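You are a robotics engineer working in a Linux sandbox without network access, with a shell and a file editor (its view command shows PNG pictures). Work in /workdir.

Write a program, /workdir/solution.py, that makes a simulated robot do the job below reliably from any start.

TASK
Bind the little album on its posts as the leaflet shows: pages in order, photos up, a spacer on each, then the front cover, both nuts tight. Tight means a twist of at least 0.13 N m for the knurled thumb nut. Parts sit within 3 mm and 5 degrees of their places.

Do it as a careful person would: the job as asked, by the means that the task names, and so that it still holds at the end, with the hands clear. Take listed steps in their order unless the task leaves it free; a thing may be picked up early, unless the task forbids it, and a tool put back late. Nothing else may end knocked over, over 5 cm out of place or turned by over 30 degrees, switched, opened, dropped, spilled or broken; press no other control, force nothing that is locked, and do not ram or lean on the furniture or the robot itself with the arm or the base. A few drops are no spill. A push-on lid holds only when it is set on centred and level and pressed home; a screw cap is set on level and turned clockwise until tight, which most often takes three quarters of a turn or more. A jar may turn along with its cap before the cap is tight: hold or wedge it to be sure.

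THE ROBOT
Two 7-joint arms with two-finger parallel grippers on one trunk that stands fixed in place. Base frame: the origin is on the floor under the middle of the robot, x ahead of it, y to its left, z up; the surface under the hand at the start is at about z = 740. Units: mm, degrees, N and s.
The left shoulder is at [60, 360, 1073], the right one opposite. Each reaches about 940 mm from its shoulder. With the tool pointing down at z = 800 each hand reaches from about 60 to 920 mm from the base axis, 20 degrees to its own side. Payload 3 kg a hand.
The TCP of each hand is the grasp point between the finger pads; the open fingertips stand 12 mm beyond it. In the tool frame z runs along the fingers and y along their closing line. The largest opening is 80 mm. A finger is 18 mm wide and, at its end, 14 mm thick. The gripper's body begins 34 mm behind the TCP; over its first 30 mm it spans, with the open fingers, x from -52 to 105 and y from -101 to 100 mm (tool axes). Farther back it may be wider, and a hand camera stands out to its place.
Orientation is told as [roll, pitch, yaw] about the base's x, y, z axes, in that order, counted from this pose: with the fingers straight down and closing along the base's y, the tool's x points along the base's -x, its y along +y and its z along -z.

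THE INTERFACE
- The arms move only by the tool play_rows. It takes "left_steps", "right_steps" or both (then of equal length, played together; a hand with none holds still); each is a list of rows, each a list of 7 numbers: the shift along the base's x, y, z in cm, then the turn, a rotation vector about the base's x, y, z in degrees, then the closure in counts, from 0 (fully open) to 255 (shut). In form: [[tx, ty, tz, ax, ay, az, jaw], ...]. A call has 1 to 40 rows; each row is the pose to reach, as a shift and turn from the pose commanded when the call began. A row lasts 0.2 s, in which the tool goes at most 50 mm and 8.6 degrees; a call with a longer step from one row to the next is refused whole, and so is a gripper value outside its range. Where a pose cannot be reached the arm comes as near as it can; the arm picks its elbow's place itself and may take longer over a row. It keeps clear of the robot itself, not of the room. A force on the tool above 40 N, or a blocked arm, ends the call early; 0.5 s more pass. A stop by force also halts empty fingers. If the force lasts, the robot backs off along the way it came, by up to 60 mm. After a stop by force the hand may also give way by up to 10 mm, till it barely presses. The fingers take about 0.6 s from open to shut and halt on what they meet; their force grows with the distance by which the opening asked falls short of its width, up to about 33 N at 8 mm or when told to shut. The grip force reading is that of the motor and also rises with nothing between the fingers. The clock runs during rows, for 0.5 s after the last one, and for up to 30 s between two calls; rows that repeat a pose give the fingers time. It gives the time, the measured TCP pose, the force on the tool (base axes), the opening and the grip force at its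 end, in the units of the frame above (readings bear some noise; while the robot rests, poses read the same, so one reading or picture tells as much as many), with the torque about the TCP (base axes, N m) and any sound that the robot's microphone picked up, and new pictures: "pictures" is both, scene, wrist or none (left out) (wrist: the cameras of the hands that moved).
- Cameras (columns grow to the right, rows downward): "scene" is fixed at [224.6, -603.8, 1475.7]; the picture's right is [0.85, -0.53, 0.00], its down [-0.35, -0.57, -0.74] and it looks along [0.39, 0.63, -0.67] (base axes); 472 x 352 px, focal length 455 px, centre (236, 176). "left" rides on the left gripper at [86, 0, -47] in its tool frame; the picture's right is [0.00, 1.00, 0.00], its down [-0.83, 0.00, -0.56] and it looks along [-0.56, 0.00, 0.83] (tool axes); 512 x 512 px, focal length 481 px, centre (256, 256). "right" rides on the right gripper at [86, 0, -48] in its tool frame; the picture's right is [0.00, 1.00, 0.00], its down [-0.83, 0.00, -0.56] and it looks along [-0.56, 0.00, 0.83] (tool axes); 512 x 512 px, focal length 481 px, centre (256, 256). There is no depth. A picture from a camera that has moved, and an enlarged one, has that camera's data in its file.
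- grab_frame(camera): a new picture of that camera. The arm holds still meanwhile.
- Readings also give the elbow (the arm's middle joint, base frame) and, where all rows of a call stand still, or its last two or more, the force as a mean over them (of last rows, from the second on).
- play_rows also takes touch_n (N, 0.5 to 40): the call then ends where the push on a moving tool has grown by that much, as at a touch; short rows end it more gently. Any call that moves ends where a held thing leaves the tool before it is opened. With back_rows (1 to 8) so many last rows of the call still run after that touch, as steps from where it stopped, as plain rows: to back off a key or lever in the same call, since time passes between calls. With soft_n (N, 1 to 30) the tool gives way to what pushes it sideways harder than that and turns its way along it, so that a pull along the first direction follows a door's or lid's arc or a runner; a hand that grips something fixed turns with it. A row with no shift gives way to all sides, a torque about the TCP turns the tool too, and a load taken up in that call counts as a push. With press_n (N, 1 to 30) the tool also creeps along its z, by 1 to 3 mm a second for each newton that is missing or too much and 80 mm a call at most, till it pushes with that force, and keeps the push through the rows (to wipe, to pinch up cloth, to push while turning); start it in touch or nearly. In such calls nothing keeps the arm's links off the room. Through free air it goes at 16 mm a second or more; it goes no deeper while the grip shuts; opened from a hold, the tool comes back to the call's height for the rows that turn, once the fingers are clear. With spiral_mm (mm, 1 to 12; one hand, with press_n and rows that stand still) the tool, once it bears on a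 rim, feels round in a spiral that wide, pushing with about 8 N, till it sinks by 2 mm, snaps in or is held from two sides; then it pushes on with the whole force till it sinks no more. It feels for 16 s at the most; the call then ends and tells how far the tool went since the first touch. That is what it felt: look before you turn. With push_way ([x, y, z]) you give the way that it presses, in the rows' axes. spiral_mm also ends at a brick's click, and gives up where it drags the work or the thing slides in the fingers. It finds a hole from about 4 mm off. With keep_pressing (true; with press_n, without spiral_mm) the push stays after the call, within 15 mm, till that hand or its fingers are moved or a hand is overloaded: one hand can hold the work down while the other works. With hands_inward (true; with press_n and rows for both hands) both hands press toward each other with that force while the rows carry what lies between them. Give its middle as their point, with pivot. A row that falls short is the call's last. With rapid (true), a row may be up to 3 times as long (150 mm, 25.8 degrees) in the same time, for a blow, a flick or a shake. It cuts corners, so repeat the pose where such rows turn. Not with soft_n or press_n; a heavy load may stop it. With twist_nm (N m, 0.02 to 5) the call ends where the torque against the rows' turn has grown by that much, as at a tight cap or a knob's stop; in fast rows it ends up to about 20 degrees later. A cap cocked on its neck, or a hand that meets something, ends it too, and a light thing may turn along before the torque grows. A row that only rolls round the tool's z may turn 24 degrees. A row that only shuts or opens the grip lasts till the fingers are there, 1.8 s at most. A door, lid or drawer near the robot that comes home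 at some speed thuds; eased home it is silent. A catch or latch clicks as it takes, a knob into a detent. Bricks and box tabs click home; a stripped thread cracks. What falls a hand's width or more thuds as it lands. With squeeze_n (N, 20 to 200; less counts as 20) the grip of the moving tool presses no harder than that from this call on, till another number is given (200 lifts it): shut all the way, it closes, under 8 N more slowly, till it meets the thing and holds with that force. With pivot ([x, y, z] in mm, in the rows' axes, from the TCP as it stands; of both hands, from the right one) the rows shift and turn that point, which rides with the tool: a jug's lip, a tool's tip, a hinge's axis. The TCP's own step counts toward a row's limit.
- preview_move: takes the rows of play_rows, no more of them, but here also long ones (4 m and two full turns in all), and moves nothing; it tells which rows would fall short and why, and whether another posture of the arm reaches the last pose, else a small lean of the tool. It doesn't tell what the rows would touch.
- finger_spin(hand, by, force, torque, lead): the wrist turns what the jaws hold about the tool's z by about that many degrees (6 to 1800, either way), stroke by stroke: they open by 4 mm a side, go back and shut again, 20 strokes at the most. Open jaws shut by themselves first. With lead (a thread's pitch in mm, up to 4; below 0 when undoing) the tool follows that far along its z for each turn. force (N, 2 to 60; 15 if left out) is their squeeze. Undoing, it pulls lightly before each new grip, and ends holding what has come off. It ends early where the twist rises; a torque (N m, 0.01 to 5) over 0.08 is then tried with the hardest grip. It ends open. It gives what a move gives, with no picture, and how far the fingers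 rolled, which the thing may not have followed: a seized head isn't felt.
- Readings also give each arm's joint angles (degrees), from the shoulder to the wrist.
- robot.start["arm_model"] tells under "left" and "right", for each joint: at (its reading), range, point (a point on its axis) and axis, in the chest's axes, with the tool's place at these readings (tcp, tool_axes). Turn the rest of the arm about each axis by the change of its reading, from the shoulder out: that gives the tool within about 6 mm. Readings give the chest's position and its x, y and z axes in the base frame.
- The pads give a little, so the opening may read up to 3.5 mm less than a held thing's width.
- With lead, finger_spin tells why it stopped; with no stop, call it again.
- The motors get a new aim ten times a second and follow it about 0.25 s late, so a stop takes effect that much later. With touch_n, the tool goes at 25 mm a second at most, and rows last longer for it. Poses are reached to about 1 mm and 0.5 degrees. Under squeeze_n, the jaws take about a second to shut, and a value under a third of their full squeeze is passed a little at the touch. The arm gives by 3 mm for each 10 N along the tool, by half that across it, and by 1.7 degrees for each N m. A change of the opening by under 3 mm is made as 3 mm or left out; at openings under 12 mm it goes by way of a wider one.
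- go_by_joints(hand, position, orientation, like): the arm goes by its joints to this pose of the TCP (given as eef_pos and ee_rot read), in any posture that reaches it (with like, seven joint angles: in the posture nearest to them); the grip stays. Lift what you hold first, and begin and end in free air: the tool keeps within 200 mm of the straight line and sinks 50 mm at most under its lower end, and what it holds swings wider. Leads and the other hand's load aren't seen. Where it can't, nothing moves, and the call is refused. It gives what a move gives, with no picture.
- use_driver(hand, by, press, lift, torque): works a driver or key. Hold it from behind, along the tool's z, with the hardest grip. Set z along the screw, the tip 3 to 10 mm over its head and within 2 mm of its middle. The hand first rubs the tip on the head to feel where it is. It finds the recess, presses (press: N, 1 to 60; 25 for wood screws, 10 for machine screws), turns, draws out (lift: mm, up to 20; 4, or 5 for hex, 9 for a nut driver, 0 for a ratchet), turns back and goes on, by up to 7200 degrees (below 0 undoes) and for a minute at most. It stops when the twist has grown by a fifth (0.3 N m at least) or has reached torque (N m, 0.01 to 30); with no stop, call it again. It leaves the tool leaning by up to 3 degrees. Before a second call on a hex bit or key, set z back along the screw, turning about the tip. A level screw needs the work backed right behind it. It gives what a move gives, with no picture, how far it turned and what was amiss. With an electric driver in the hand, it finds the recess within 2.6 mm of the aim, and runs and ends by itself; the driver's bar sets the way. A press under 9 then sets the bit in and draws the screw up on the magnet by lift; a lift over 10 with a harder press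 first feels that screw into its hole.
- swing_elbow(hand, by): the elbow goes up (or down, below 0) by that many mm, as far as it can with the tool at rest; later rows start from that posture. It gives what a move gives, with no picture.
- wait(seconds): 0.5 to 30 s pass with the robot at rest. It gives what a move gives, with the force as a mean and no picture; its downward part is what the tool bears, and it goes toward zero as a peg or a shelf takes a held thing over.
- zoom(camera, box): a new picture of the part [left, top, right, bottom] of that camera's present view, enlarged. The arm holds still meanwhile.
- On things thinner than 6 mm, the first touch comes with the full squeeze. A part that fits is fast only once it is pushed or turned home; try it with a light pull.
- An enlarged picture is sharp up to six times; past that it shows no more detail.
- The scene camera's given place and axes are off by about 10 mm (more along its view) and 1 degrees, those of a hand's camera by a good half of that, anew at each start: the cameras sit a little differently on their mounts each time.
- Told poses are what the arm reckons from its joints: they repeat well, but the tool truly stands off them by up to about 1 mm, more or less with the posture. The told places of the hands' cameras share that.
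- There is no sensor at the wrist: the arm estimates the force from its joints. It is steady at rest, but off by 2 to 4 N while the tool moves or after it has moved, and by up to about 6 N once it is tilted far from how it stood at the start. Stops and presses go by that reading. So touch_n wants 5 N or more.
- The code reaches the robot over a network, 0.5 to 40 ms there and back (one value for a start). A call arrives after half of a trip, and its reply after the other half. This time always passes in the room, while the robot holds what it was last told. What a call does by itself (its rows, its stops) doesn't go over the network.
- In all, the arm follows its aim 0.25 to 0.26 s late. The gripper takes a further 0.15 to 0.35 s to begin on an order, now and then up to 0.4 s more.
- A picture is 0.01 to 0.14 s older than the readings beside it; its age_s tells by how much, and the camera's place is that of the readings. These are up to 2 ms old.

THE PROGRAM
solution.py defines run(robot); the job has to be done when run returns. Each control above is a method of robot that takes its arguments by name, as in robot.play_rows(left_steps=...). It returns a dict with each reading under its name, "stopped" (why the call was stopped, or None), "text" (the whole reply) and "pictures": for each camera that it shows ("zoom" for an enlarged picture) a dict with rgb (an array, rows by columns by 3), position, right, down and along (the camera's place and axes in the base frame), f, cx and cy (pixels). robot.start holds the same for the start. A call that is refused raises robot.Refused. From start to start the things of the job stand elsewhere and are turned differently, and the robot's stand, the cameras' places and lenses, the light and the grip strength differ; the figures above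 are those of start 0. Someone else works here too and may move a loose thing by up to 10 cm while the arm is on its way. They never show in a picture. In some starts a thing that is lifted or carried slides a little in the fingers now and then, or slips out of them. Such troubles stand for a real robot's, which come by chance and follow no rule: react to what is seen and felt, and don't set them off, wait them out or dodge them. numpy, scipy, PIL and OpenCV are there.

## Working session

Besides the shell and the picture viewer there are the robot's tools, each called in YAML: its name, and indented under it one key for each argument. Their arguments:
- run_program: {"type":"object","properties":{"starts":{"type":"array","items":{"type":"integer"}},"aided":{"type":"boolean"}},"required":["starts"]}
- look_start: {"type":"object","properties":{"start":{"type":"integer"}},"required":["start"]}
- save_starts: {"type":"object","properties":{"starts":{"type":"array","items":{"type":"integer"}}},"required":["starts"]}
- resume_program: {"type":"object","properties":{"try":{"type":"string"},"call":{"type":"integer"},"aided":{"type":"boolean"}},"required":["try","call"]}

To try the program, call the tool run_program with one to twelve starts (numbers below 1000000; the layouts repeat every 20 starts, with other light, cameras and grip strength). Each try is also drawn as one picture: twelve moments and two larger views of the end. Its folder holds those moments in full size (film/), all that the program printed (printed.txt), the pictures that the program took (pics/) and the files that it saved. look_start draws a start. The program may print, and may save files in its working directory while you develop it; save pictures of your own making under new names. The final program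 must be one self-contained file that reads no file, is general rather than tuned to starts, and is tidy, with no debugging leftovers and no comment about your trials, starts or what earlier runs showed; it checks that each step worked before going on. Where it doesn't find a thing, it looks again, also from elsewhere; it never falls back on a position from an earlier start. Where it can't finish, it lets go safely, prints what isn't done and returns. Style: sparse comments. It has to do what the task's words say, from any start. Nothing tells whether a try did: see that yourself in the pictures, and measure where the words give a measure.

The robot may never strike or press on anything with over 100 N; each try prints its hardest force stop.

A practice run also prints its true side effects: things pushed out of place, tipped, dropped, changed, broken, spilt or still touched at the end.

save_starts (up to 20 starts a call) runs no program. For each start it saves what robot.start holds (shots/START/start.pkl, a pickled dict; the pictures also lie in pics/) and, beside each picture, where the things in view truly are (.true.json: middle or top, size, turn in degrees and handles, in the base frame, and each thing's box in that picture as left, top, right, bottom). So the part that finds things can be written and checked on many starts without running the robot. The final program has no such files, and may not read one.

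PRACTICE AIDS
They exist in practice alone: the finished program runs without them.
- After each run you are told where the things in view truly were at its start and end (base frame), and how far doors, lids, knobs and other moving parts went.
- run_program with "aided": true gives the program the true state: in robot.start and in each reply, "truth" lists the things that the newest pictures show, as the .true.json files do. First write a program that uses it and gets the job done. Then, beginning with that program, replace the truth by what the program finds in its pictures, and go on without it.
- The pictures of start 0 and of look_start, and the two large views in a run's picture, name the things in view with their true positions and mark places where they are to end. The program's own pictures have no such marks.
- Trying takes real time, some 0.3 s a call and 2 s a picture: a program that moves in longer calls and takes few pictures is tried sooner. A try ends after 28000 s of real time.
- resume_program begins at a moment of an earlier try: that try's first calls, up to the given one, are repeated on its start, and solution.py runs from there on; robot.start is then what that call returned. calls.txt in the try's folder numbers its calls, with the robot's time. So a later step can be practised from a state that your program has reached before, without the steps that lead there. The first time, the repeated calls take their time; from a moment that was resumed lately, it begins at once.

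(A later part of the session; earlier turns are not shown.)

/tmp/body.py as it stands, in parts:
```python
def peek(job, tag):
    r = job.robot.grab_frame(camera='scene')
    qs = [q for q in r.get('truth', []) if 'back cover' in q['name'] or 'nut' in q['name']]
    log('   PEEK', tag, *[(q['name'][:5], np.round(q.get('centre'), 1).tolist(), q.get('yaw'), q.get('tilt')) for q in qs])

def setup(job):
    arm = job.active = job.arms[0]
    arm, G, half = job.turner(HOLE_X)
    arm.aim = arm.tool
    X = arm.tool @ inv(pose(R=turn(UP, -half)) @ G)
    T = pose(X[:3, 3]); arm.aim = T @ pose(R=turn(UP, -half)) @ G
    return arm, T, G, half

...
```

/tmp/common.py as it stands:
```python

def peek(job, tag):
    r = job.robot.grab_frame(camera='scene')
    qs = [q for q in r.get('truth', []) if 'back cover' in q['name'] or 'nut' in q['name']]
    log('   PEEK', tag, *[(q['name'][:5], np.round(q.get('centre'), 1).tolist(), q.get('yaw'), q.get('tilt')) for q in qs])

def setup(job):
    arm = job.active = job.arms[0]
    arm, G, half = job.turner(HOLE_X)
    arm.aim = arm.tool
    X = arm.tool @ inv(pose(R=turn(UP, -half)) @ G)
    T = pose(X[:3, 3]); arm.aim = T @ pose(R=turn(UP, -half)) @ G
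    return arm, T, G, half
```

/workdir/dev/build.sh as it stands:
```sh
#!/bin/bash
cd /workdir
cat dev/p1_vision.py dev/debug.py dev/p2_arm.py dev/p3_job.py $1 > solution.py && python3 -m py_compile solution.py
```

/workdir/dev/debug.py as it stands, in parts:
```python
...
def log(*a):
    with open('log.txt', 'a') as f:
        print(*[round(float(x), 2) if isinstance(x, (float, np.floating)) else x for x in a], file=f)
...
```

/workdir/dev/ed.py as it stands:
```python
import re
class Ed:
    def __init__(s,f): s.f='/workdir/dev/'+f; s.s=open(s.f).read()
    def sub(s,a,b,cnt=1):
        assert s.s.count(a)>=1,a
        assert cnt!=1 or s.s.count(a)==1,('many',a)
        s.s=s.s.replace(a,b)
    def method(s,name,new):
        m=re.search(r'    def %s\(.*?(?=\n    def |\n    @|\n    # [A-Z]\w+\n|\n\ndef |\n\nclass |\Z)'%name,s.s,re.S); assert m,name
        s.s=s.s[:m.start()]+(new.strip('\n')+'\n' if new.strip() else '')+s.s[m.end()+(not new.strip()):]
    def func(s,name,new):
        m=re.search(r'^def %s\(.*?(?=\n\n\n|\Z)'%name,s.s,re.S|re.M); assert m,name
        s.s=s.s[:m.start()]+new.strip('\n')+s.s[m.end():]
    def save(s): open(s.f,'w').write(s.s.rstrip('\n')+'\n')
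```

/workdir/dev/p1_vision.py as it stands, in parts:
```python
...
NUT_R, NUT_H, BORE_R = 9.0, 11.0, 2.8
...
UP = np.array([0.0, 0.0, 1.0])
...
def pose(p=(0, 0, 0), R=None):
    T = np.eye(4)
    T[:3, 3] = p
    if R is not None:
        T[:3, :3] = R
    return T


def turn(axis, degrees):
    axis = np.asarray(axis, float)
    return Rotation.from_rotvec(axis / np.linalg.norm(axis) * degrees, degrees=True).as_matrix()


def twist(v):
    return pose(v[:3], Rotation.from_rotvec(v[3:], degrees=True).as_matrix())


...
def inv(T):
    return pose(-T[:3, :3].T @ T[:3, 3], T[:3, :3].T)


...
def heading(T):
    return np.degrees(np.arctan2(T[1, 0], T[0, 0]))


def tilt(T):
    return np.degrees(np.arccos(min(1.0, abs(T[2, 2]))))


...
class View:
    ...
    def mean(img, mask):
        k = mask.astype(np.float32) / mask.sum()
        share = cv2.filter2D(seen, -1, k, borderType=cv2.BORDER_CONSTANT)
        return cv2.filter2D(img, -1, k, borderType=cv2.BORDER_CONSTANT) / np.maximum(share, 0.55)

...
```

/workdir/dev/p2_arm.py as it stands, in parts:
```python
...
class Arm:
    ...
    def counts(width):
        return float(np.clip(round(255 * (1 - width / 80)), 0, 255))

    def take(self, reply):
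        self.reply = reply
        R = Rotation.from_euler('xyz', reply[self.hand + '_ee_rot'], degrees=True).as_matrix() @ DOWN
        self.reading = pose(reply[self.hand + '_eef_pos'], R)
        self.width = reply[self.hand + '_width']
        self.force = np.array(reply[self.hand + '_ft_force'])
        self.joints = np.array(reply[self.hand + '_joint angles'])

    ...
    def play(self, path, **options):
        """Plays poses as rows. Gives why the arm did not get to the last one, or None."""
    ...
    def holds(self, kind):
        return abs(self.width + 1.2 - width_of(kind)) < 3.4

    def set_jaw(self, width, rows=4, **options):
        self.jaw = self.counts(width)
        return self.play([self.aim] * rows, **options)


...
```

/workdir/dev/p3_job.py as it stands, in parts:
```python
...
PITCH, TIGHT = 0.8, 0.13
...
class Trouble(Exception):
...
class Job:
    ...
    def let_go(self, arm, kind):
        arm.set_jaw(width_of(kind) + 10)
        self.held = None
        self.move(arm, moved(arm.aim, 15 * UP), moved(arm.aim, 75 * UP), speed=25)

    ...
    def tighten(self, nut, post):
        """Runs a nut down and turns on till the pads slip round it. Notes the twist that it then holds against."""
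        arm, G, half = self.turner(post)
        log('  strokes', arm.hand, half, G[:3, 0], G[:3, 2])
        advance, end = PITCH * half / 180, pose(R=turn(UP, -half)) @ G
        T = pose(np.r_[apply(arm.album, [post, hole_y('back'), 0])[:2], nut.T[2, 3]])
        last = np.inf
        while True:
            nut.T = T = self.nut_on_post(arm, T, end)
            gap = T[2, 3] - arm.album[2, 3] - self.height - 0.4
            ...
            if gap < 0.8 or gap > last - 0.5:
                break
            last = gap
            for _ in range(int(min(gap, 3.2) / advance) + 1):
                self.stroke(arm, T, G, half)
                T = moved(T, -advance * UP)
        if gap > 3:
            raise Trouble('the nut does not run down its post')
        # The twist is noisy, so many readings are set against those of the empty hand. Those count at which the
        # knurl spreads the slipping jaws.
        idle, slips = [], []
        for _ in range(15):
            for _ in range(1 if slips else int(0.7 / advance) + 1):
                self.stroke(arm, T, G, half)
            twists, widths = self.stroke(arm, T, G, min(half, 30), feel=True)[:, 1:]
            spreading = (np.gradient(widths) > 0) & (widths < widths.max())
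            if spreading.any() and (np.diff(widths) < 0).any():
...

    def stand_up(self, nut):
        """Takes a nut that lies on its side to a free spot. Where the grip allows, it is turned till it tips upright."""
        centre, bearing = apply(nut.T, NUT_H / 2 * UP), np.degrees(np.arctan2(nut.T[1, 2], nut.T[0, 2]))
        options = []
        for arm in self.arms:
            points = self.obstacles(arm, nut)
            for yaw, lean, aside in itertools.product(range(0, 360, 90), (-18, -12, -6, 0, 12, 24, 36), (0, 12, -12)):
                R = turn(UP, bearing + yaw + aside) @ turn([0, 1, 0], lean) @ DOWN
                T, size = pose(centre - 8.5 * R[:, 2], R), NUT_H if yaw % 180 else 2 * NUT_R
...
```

```bash
cd /workdir; cp dev/final_c.py solution.py; d=$(ls -d runs/* | tail -1); cat $d/log.txt | cut -c1-330 | sed 's/  */ /g' | head -90
```

```text
 stroke 45 16.7 [0.3 0.8 0.6] 24.2 1317.5
 stroke 45 16.7 [1.3 0.3 1.7] 24.1 1321.9
 stroke 45 16.7 [1.6 1.3 1.8] 23.9 1326.4
 stroke 45 16.7 [1.9 0.7 0.9] 23.9 1331.3
 stroke 30 17.3 [-0.4 0.7 1.1] 24.0 1350.3 [0.14 0.23 0.19 0.31 0.28 0.28 0.19 0.17 0.2 0.26 0.13 0.05 0.01 0.1 0.2 0.25 0.31 0.31 0.22 0.19 0.13 0.24] [16.3 16.5 16.7 16.9 17.1 17.3 17.3 17.3 17.1 16.9 16.9 16.7 16.5 16.1 16.1 16.1 16.3 16.5 16.7 16.9 17.1 17.3]
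flat -10.53
6 [0.18 0.17 0.36 0.29 0.2 0.21] [16.1 16.3 16.3 26.2] 1357.3
6 [0.2 0.2 0.38 0.31 0.21 0.21] [16.1 16.3 16.3 26.2] 1363.6
6 [0.08 0.08 0.3 0.23 0.13 0.14] [16.1 16.3 16.3 26.2] 1369.8
6 [0.15 0.14 0.26 0.17 0.09 0.08] [16.1 16.3 16.1 26.2] 1376.3
6 [ 0.15 0.18 0.19 0.15 -0.01 -0.01] [16.1 16.1 16.1 26.2] 1382.5
6 [-0.01 -0.04 0.28 0.22 0.15 0.16] [16.1 16.1 16.1 26.2] 1389.0
6 [0.14 0.08 0.27 0.2 0.1 0.11] [16.1 16.1 16.1 26.2] 1395.4
mean [0.13 0.12 0.29 0.22 0.12 0.13] steps sd [0.03 0.09 0.01 0.03 0.01]
9 [0.18 0.11 0.33 0.25 0.15 0.16] [16.3 16.3 16.3 26.4] 1401.8
9 [0.16 0.14 0.32 0.22 0.12 0.12] [16.3 16.3 16.3 26.4] 1408.6
9 [0.09 0.04 0.26 0.19 0.11 0.11] [16.3 16.3 16.3 26.4] 1415.3
9 [0.14 0.09 0.32 0.26 0.17 0.18] [16.3 16.3 16.3 26.4] 1421.9
9 [0.27 0.14 0.37 0.35 0.2 0.2 ] [16.3 16.3 16.3 26.2] 1428.6
9 [0.18 0.1 0.39 0.23 0.11 0.12] [16.3 16.3 16.3 26.2] 1435.1
9 [ 0. -0.05 0.18 0.11 0.02 0.01] [16.3 16.3 16.3 26.2] 1441.6
mean [0.15 0.08 0.31 0.23 0.13 0.13] steps sd [0.03 0.03 0.04 0.02 0.01]
12 [0.19 0.12 0.18 0.13 0.09 0.1 ] [16.3 16.5 16.5 26.4] 1448.1
12 [ 0. -0.01 0.08 0.02 -0.07 -0.07] [16.3 16.5 16.5 26.4] 1454.8
12 [0.12 0.05 0.35 0.28 0.19 0.18] [16.3 16.5 16.5 26.4] 1461.2
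12 [0.16 0.1 0.18 0.11 0.03 0.04] [16.3 16.5 16.5 26.4] 1467.9
12 [0.21 0.14 0.22 0.17 0.09 0.09] [16.3 16.5 16.3 26.4] 1474.5
12 [ 0. -0.01 0.23 0.15 0.06 0.05] [16.3 16.5 16.3 26.4] 1481.2
12 [0.15 0.1 0.32 0.23 0.1 0.11] [16.5 16.5 16.3 26.4] 1487.8
mean [0.12 0.07 0.22 0.16 0.07 0.07] steps sd [0.03 0.09 0.01 0.02 0.01]
wait [0.12 0.11 0.12 0.13 0.12 0.12 0.11 0.1 0.11 0.11 0.13 0.13]
 PEEK end ('knurl', [805.0, -70.0, 814.0], -145.0, 0) ('back ', [785.0, -20.0, 792.0], -90.0, 0)
```

```bash
cd /workdir; cp dev/p1_vision.py dev/p1_v9.py; cp dev/p2_arm.py dev/p2_v9.py; cp dev/p3_job.py dev/p3_v9.py
python3 - <<'E'
import sys; sys.path.insert(0,'dev')
from ed import Ed
e=Ed('p2_arm.py')
e.sub("        self.force = np.array(reply[self.hand + '_ft_force'])\n","        self.force = np.array(reply[self.hand + '_ft_force'])  # DEV\n        self.torque = reply[self.hand + '_torque'][2]\n")
e.save()
e=Ed('p3_job.py')
e.method('stroke','''
    def stroke(arm, T, G, half, feel=False):
        """Goes back round a nut, grips it and turns clockwise. Feeling, it gives the opening at each small step."""
        def arc(start, end, step):
            return [T @ pose(R=turn(UP, a)) @ G for a in np.linspace(start, end, int(abs(end - start) / step) + 2)]

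        step = 240 / (12 + tilt(G))
        arm.jaw = arm.counts(2 * NUT_R + 10)
        stop = arm.play([arm.aim] + arc(heading(inv(T) @ arm.aim @ inv(G)), half, step)[1:], rapid=True)
        if not stop:
            arm.jaw = arm.counts(0)
        widths = []
        for rows in [[X] for X in arc(half, -half, 3)] if feel else [arc(half, -half, step)]:
            stop = stop or arm.play(rows, rapid=True)
            widths.append(arm.width)
        log('    stroke', half, arm.width, arm.force, arm.reply[arm.hand + '_grip_force'], arm.reply['t'], np.array(widths) if feel else '')
        if stop:
            raise Trouble(f'the {arm.hand} arm stopped: {stop[:110]}')
        if not arm.holds('nut'):
            raise Trouble('the nut is not in the fingers')
        return np.array(widths)

    def twist_borne(self, arm, T, G):
        """Loads a nut with a short stroke. The torque reads true only at rest, as its drop when the jaws open."""
        self.stroke(arm, T, G, 4)
        loaded = arm.torque
        arm.set_jaw(2 * NUT_R + 10, 2)
        log('    borne', loaded - arm.torque, arm.width)
        return loaded - arm.torque

    def turn_home(self, arm, T, G, half):
        """Turns a nut on till the pads slip round it. Gives the twist that it then holds against."""
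        twists, short = [], min(half, 30)
        for _ in range(15):
            for _ in range(1 if twists else 160 // half + 1):
                self.stroke(arm, T, G, half)
            widths = self.stroke(arm, T, G, short, feel=True)
            if np.ptp(widths[1:]) > 0.6:
                # Slipping jaws ride over the knurl. They bite best just past the place where they are narrowest.
                angle = np.linspace(short, -short, len(widths))[uniform_filter1d(widths, 5)[:-2].argmin()] - 4
                twists.append(np.mean([self.twist_borne(arm, T @ pose(R=turn(UP, angle)), G) for _ in range(5)]))
                log('  twist', twists[-1], angle)
                if twists[-1] > TIGHT + 0.02 or len(twists) == 4:
                    return twists[-1]
        raise Trouble('the nut does not get tight')
''')
i=e.s.index("        # The twist is noisy, so many readings"); j=e.s.index("    def stand_up(")
e.s=e.s[:i]+"        self.twists[post] = self.turn_home(arm, T, G, half)\n        self.let_go(arm, 'nut')\n\n"+e.s[j:]
e.sub('''"""Runs a nut down and turns on till the pads slip round it. Notes the twist that it then holds against."""''','''"""Runs a nut down its post, makes it tight and notes its twist."""''')
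e.save()
E
sed -n '/    @staticmethod\n    def stroke/,$p' dev/p3_job.py | head -0; sed -n '/def turner/,/def stand_up/p' dev/p3_job.py; grep -n "\.force" dev/p2_arm.py dev/p3_job.py | grep -v "log(" 
cat /tmp/common.py > /tmp/body.py; cat >> /tmp/body.py <<'E'

def body(job, robot):
    arm, T, G, half = setup(job)
    for k in range(3):
        log('RESULT', job.turn_home(arm, T, G, half))
        peek(job, 'end')
E
python3 dev/mkhook.py runs/024_start2006/state_1970.0.pkl /tmp/body.py /tmp/hook.py; bash dev/build.sh /tmp/hook.py
```

```text
    def turner(self, post):
        """The arm that turns the nut on a post with the least lean, its grip in mid-stroke, and half the stroke."""
        arms = sorted((arm for arm in self.arms if arm.album is not None), key=lambda arm: arm is not self.active)
        for lean, half in ((0, 75), (0, 60), (0, 45), (3, 45), (6, 45), (9, 40), (12, 40), (15, 30), (18, 30), (24, 20)):
            for arm in arms:
                p = apply(arm.album, [post, hole_y('back'), self.height])
                for yaw in sorted(range(-180, 180, 10), key=lambda yaw: abs(wrap(yaw + 27 * arm.side))):
                    for G in (grip_pose('nut', 0, yaw, signed, 0, -3.5) for signed in (lean, -lean)):
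                        if all(arm.reaches(pose(p, turn(UP, a)) @ G, 3) for a in np.linspace(-half, half, 7)):
                            return arm, G, half
        raise Trouble('the nut is out of reach')

    @staticmethod
    def stroke(arm, T, G, half, feel=False):
        """Goes back round a nut, grips it and turns clockwise. Feeling, it gives the opening at each small step."""
        def arc(start, end, step):
            return [T @ pose(R=turn(UP, a)) @ G for a in np.linspace(start, end, int(abs(end - start) / step) + 2)]

        step = 240 / (12 + tilt(G))
        arm.jaw = arm.counts(2 * NUT_R + 10)
        stop = arm.play([arm.aim] + arc(heading(inv(T) @ arm.aim @ inv(G)), half, step)[1:], rapid=True)
        if not stop:
            arm.jaw = arm.counts(0)
        widths = []
        for rows in [[X] for X in arc(half, -half, 3)] if feel else [arc(half, -half, step)]:
            stop = stop or arm.play(rows, rapid=True)
            widths.append(arm.width)
        log('    stroke', half, arm.width, arm.force, arm.reply[arm.hand + '_grip_force'], arm.reply['t'], np.array(widths) if feel else '')
        if stop:
            raise Trouble(f'the {arm.hand} arm stopped: {stop[:110]}')
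        if not arm.holds('nut'):
            raise Trouble('the nut is not in the fingers')
        return np.array(widths)

    def twist_borne(self, arm, T, G):
        """Loads a nut with a short stroke. The torque reads true only at rest, as its drop when the jaws open."""
        self.stroke(arm, T, G, 4)
        loaded = arm.torque
        arm.set_jaw(2 * NUT_R + 10, 2)
        log('    borne', loaded - arm.torque, arm.width)
        return loaded - arm.torque

    def turn_home(self, arm, T, G, half):
        """Turns a nut on till the pads slip round it. Gives the twist that it then holds against."""
        twists, short = [], min(half, 30)
        for _ in range(15):
            for _ in range(1 if twists else 160 // half + 1):
                self.stroke(arm, T, G, half)
            widths = self.stroke(arm, T, G, short, feel=True)
            if np.ptp(widths[1:]) > 0.6:
                # Slipping jaws ride over the knurl. They bite best just past the place where they are narrowest.
                angle = np.linspace(short, -short, len(widths))[uniform_filter1d(widths, 5)[:-2].argmin()] - 4
                twists.append(np.mean([self.twist_borne(arm, T @ pose(R=turn(UP, angle)), G) for _ in range(5)]))
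                log('  twist', twists[-1], angle)
                if twists[-1] > TIGHT + 0.02 or len(twists) == 4:
                    return twists[-1]
        raise Trouble('the nut does not get tight')

    def tighten(self, nut, post):
        """Runs a nut down its post, makes it tight and notes its twist."""
        arm, G, half = self.turner(post)
        log('  strokes', arm.hand, half, G[:3, 0], G[:3, 2])
        advance, end = PITCH * half / 180, pose(R=turn(UP, -half)) @ G
        T = pose(np.r_[apply(arm.album, [post, hole_y('back'), 0])[:2], nut.T[2, 3]])
        last = np.inf
        while True:
            nut.T = T = self.nut_on_post(arm, T, end)
            gap = T[2, 3] - arm.album[2, 3] - self.height - 0.4
            if gap < 2 and post not in self.twists:
                self.invert(arm, nut)
                raise Trouble('the nut slid down its post without taking the thread, and was turned over')
            self.twists[post] = 0.0
            if gap < 0.8 or gap > last - 0.5:
                break
            last = gap
            for _ in range(int(min(gap, 3.2) / advance) + 1):
                self.stroke(arm, T, G, half)
                T = moved(T, -advance * UP)
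        if gap > 3:
            raise Trouble('the nut does not run down its post')
        self.twists[post] = self.turn_home(arm, T, G, half)
        self.let_go(arm, 'nut')

    def stand_up(self, nut):
dev/p2_arm.py:48:        self.force = np.array(reply[self.hand + '_ft_force'])  # DEV
```

resume_program:
  try: "036_start66"
  call: 908
  aided: true

```text
start 66: the program ran to its end; ended at 1562 s after 222 calls; force stops 0; side effects: none; picture: runs/043_start66/film.png
truly, at the start (base frame, mm): red album page middle [745.0, -230.0, 767.0], turned -90.0 degrees; spacer strip middle [805.0, 305.0, 766.0], turned 0.0 degrees; yellow album page middle [635.0, 190.0, 767.0], turned -90.0 degrees; spacer strip middle [805.0, 360.0, 766.0], turned 0.0 degrees; green album page middle [855.0, 190.0, 767.0], turned -90.0 degrees; spacer strip middle [805.0, -345.0, 766.0], turned 0.0 degrees; teal album page middle [635.0, -230.0, 767.0], turned -90.0 degrees; spacer strip middle [805.0, -400.0, 766.0], turned 0.0 degrees; pink album page middle [745.0, 190.0, 767.0], turned -90.0 degrees; spacer strip middle [615.0, -20.0, 766.0], turned -90.0 degrees; front cover middle [855.0, -230.0, 766.0], turned -90.0 degrees; knurled thumb nut middle [680.0, 15.0, 759.0], turned -90.0 degrees; knurled thumb nut middle [680.0, -55.0, 759.0], turned -90.0 degrees; red twine middle [862.0, 462.0, 745.0]; grey project board middle [745.0, -20.0, 755.0], turned -90.0 degrees; back cover middle [785.0, -20.0, 792.0], turned -90.0 degrees
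truly, at the end (base frame, mm): red album page middle [785.0, -19.0, 773.0], turned -90.0 degrees; spacer strip middle [805.0, -19.0, 796.0], turned -90.0 degrees; yellow album page middle [785.0, -19.0, 780.0], turned -90.0 degrees; spacer strip middle [804.0, -19.0, 803.0], turned -90.0 degrees; green album page middle [784.0, -19.0, 787.0], turned -90.0 degrees; spacer strip middle [804.0, -19.0, 782.0], turned 90.0 degrees; teal album page middle [785.0, -19.0, 794.0], turned -91.0 degrees; spacer strip middle [805.0, -19.0, 789.0], turned 90.0 degrees; pink album page middle [784.0, -19.0, 801.0], turned -91.0 degrees; spacer strip middle [804.0, -20.0, 775.0], turned -90.0 degrees; front cover middle [784.0, -19.0, 807.0], turned -91.0 degrees; knurled thumb nut middle [805.0, -70.0, 814.0], turned -152.0 degrees; back cover middle [785.0, -20.0, 792.0], turned -90.0 degrees; grey project board middle [745.0, -19.0, 755.0], turned -90.0 degrees; album leaflet middle [1079.0, 27.0, 873.0], turned -80.0 degrees
```

```bash
cd /workdir; cp dev/final_c.py solution.py; d=$(ls -d runs/* | tail -1); cat $d/log.txt | grep -v "stroke 4 " | cut -c1-230 | sed 's/  */ /g' | head -90
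```

```text
 stroke 45 16.7 [1.8 1. 0.6] 24.2 1317.5 
 stroke 45 16.7 [1.9 0.3 1.3] 24.1 1322.0 
 stroke 45 16.7 [1.4 1.5 3.4] 23.9 1326.5 
 stroke 45 16.7 [ 0.3 0.9 -0.3] 24.8 1331.4 
 stroke 30 17.3 [0.1 0. 0.9] 24.1 1350.3 [16.5 16.5 16.7 16.9 17.1 17.3 17.3 17.3 17.1 16.9 16.9 16.7 16.3 16.1 16.1 16.1 16.3 16.5 16.7 16.9 17.1 17.3]
 borne 0.2 27.6
 borne 0.21 27.6
 borne 0.11 27.4
 borne 0.19 28.3
 borne 0.18 27.4
 twist 0.18 -14.0
RESULT 0.18
 PEEK end ('knurl', [805.0, -70.0, 814.0], -140.0, 0) ('back ', [785.0, -19.0, 792.0], -90.0, 0)
 stroke 45 16.9 [1.8 2.4 1.7] 24.3 1372.8 
 stroke 45 16.9 [1.8 1.7 1.6] 24.1 1377.8 
 stroke 45 16.9 [0.7 1.9 0.8] 24.3 1382.3 
 stroke 45 16.9 [0.1 1.8 0.1] 23.5 1387.0 
 stroke 30 16.9 [0.2 1.6 1. ] 24.2 1406.2 [16.1 16.3 16.5 16.7 16.9 17.1 17.1 17.3 17.3 17.3 17.1 16.9 16.7 16.5 16.3 16.1 16.1 16.3 16.5 16.7 16.9 16.9]
 borne 0.11 27.6
 borne 0.19 27.6
 borne 0.09 27.6
 borne 0.12 27.6
 borne 0.13 27.6
 twist 0.13 26.0
 stroke 45 17.3 [1. 1.2 0.9] 23.9 1428.3 
 stroke 30 16.9 [2.8 0. 2.2] 23.9 1447.2 [16.1 16.1 16.3 16.5 16.7 16.9 16.9 17.1 17.3 17.3 17.3 17.1 16.9 16.7 16.5 16.3 16.1 16.1 16.3 16.5 16.7 16.9]
 borne 0.14 28.3
 borne 0.18 28.3
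 borne 0.19 28.3
 borne 0.22 28.3
 borne 0.16 28.3
 twist 0.18 26.0
RESULT 0.18
 PEEK end ('knurl', [805.0, -70.0, 814.0], -147.0, 0) ('back ', [785.0, -20.0, 792.0], -90.0, 0)
 stroke 45 17.3 [0.5 0.6 1.4] 23.8 1470.2 
 stroke 45 17.3 [0. 1.6 0.7] 24.4 1474.9 
 stroke 45 17.3 [ 0. -0.3 1.5] 24.3 1479.3 
 stroke 45 17.3 [1.5 0.7 1. ] 24.5 1483.8 
 stroke 30 16.7 [0.2 0.3 2.3] 23.9 1502.7 [16.3 16.1 16.1 16.3 16.5 16.7 16.9 16.9 17.1 17.3 17.3 17.3 17.1 16.9 16.9 16.5 16.3 16.1 16.1 16.1 16.5 16.7]
 borne 0.14 28.1
 borne 0.12 28.1
 borne 0.13 28.1
 borne 0.09 28.1
 borne 0.13 28.1
 twist 0.12 26.0
 stroke 45 17.3 [0.5 0.9 0.9] 24.2 1524.3 
 stroke 30 16.5 [1.6 0.6 1.9] 23.9 1543.3 [16.5 16.3 16.1 16.1 16.3 16.5 16.7 16.9 16.9 17.3 17.3 17.3 17.3 17.1 16.9 16.7 16.5 16.3 16.1 16.1 16.3 16.5]
 borne 0.17 27.4
 borne 0.28 28.3
 borne 0.15 28.3
 borne 0.26 28.3
 borne 0.21 28.3
 twist 0.21 20.29
RESULT 0.21
 PEEK end ('knurl', [805.0, -70.0, 814.0], -152.0, 0) ('back ', [785.0, -20.0, 792.0], -90.0, 0)
```

```bash
cd /workdir; python3 - <<'E'
import sys; sys.path.insert(0,'dev')
from ed import Ed
e=Ed('p3_job.py')
e.sub("[uniform_filter1d(widths, 5)[:-2].argmin()] - 4","[2 + uniform_filter1d(widths, 5)[2:-2].argmin()] - 4")
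e.sub("        self.stroke(arm, T, G, 4)\n","        self.stroke(arm, T, G, 4.5)\n")
e.sub('''"""Loads a nut with a short stroke. The torque reads true only at rest, as its drop when the jaws open."""''',
      '''"""Loads a nut with a short stroke. The twist is the drop in the resting arm's torque when the jaws open."""''')
e.save()
E
bash dev/build.sh; timeout 550 python3 dev/smoke.py 2>&1 | tail -2 | cut -c1-200; python3 dev/final.py; cp solution.py dev/final_d.py; diff dev/final_c.py solution.py | head -120
```

```text
shove spacer right -102.754 1 [ 790.28 -185.17  769.42] [ 781.95 -172.7   769.74] 15.0
  shoved [ 781.95 -172.7   769.74] None
1886 lines; over 125 columns: []
612c612
<         self.force = np.array(reply[self.hand + '_ft_force'])
---
>         self.torque = reply[self.hand + '_torque'][2]
1520,1521c1520,1521
<     def stroke(arm, T, G, half, shut=True, feel=False):
<         """Goes back round a nut, grips it and turns clockwise. Feeling, it gives the twist and opening at each step."""
---
>     def stroke(arm, T, G, half, feel=False):
>         """Goes back round a nut, grips it and turns clockwise. Feeling, it gives the opening at each small step."""
1528c1528
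<         if shut and not stop:
---
>         if not stop:
1530c1530
<         readings = []
---
>         widths = []
1533c1533
<             readings.append((arm.reply[arm.hand + '_torque'][2], arm.width))
---
>             widths.append(arm.width)
1536c1536
<         if shut and not arm.holds('nut'):
---
>         if not arm.holds('nut'):
1538c1538,1560
<         return np.array(readings).T
---
>         return np.array(widths)
> 
>     def twist_borne(self, arm, T, G):
>         """Loads a nut with a short stroke. The twist is the drop in the resting arm's torque when the jaws open."""
>         self.stroke(arm, T, G, 4.5)
>         loaded = arm.torque
>         arm.set_jaw(2 * NUT_R + 10, 2)
>         return loaded - arm.torque
> 
>     def turn_home(self, arm, T, G, half):
>         """Turns a nut on till the pads slip round it. Gives the twist that it then holds against."""
>         twists, short = [], min(half, 30)
>         for _ in range(15):
>             for _ in range(1 if twists else 160 // half + 1):
>                 self.stroke(arm, T, G, half)
>             widths = self.stroke(arm, T, G, short, feel=True)
>             if np.ptp(widths[1:]) > 0.6:
>                 # Slipping jaws ride over the knurl. They bite best just past the place where they are narrowest.
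>                 angle = np.linspace(short, -short, len(widths))[2 + uniform_filter1d(widths, 5)[2:-2].argmin()] - 4
>                 twists.append(np.mean([self.twist_borne(arm, T @ pose(R=turn(UP, angle)), G) for _ in range(5)]))
>                 if twists[-1] > TIGHT + 0.02 or len(twists) == 4:
>                     return twists[-1]
>         raise Trouble('the nut does not get tight')
1541c1563
<         """Runs a nut down and turns on till the pads slip round it. Notes the twist that it then holds against."""
---
>         """Runs a nut down its post, makes it tight and notes its twist."""
1561,1577c1583,1584
<         # The twist is noisy, so many readings are set against those of the empty hand. Those count at which the
<         # knurl spreads the slipping jaws.
<         idle, slips = [], []
<         for _ in range(15):
<             for _ in range(1 if slips else int(0.7 / advance) + 1):
<                 self.stroke(arm, T, G, half)
<             twists, widths = self.stroke(arm, T, G, min(half, 30), feel=True)[:, 1:]
<             spreading = (np.gradient(widths) > 0) & (widths < widths.max())
<             if spreading.any() and (np.diff(widths) < 0).any():
<                 slips.append(twists[spreading])
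<                 bearing = np.concatenate(slips[-6:])
<                 idle += list(self.stroke(arm, T, G, min(half, 30), shut=False, feel=True)[0, 1:])
<                 self.twists[post] = np.mean(bearing) - np.mean(idle)
<                 doubt = np.std(idle) * np.sqrt(1 / len(bearing) + 1 / len(idle))
<                 if len(slips) == 8 or self.twists[post] - 1.5 * doubt > TIGHT:
<                     return self.let_go(arm, 'nut')
<         raise Trouble('the nut does not get tight')
---
>         self.twists[post] = self.turn_home(arm, T, G, half)
>         self.let_go(arm, 'nut')
```

```bash
cd /workdir; cmp solution.py dev/final_d.py && echo same; wc -l solution.py; python3 -c "import ast;ast.parse(open('solution.py').read())"; ls /workdir; grep -n "print(" solution.py | head -60
```

```text
same
1885 solution.py
__pycache__
dev
pics
runs
shots
solution.py
start0
1820:                print(f'Trying again: {trouble}.')
1834:                print(f'Trying again: {trouble}.')
1876:        print('The album is bound; the nuts hold against', ' and '.join(f'{t:.2f}' for t in job.twists.values()), 'N m.')
1878:            print(f'Not sure: a nut was turned till the hardest grip slipped, but its twist read under {TIGHT} N m.')
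1881:        print(f'Not done: {trouble}. Still to go on: {", ".join(missing) or "nothing"}.')
```

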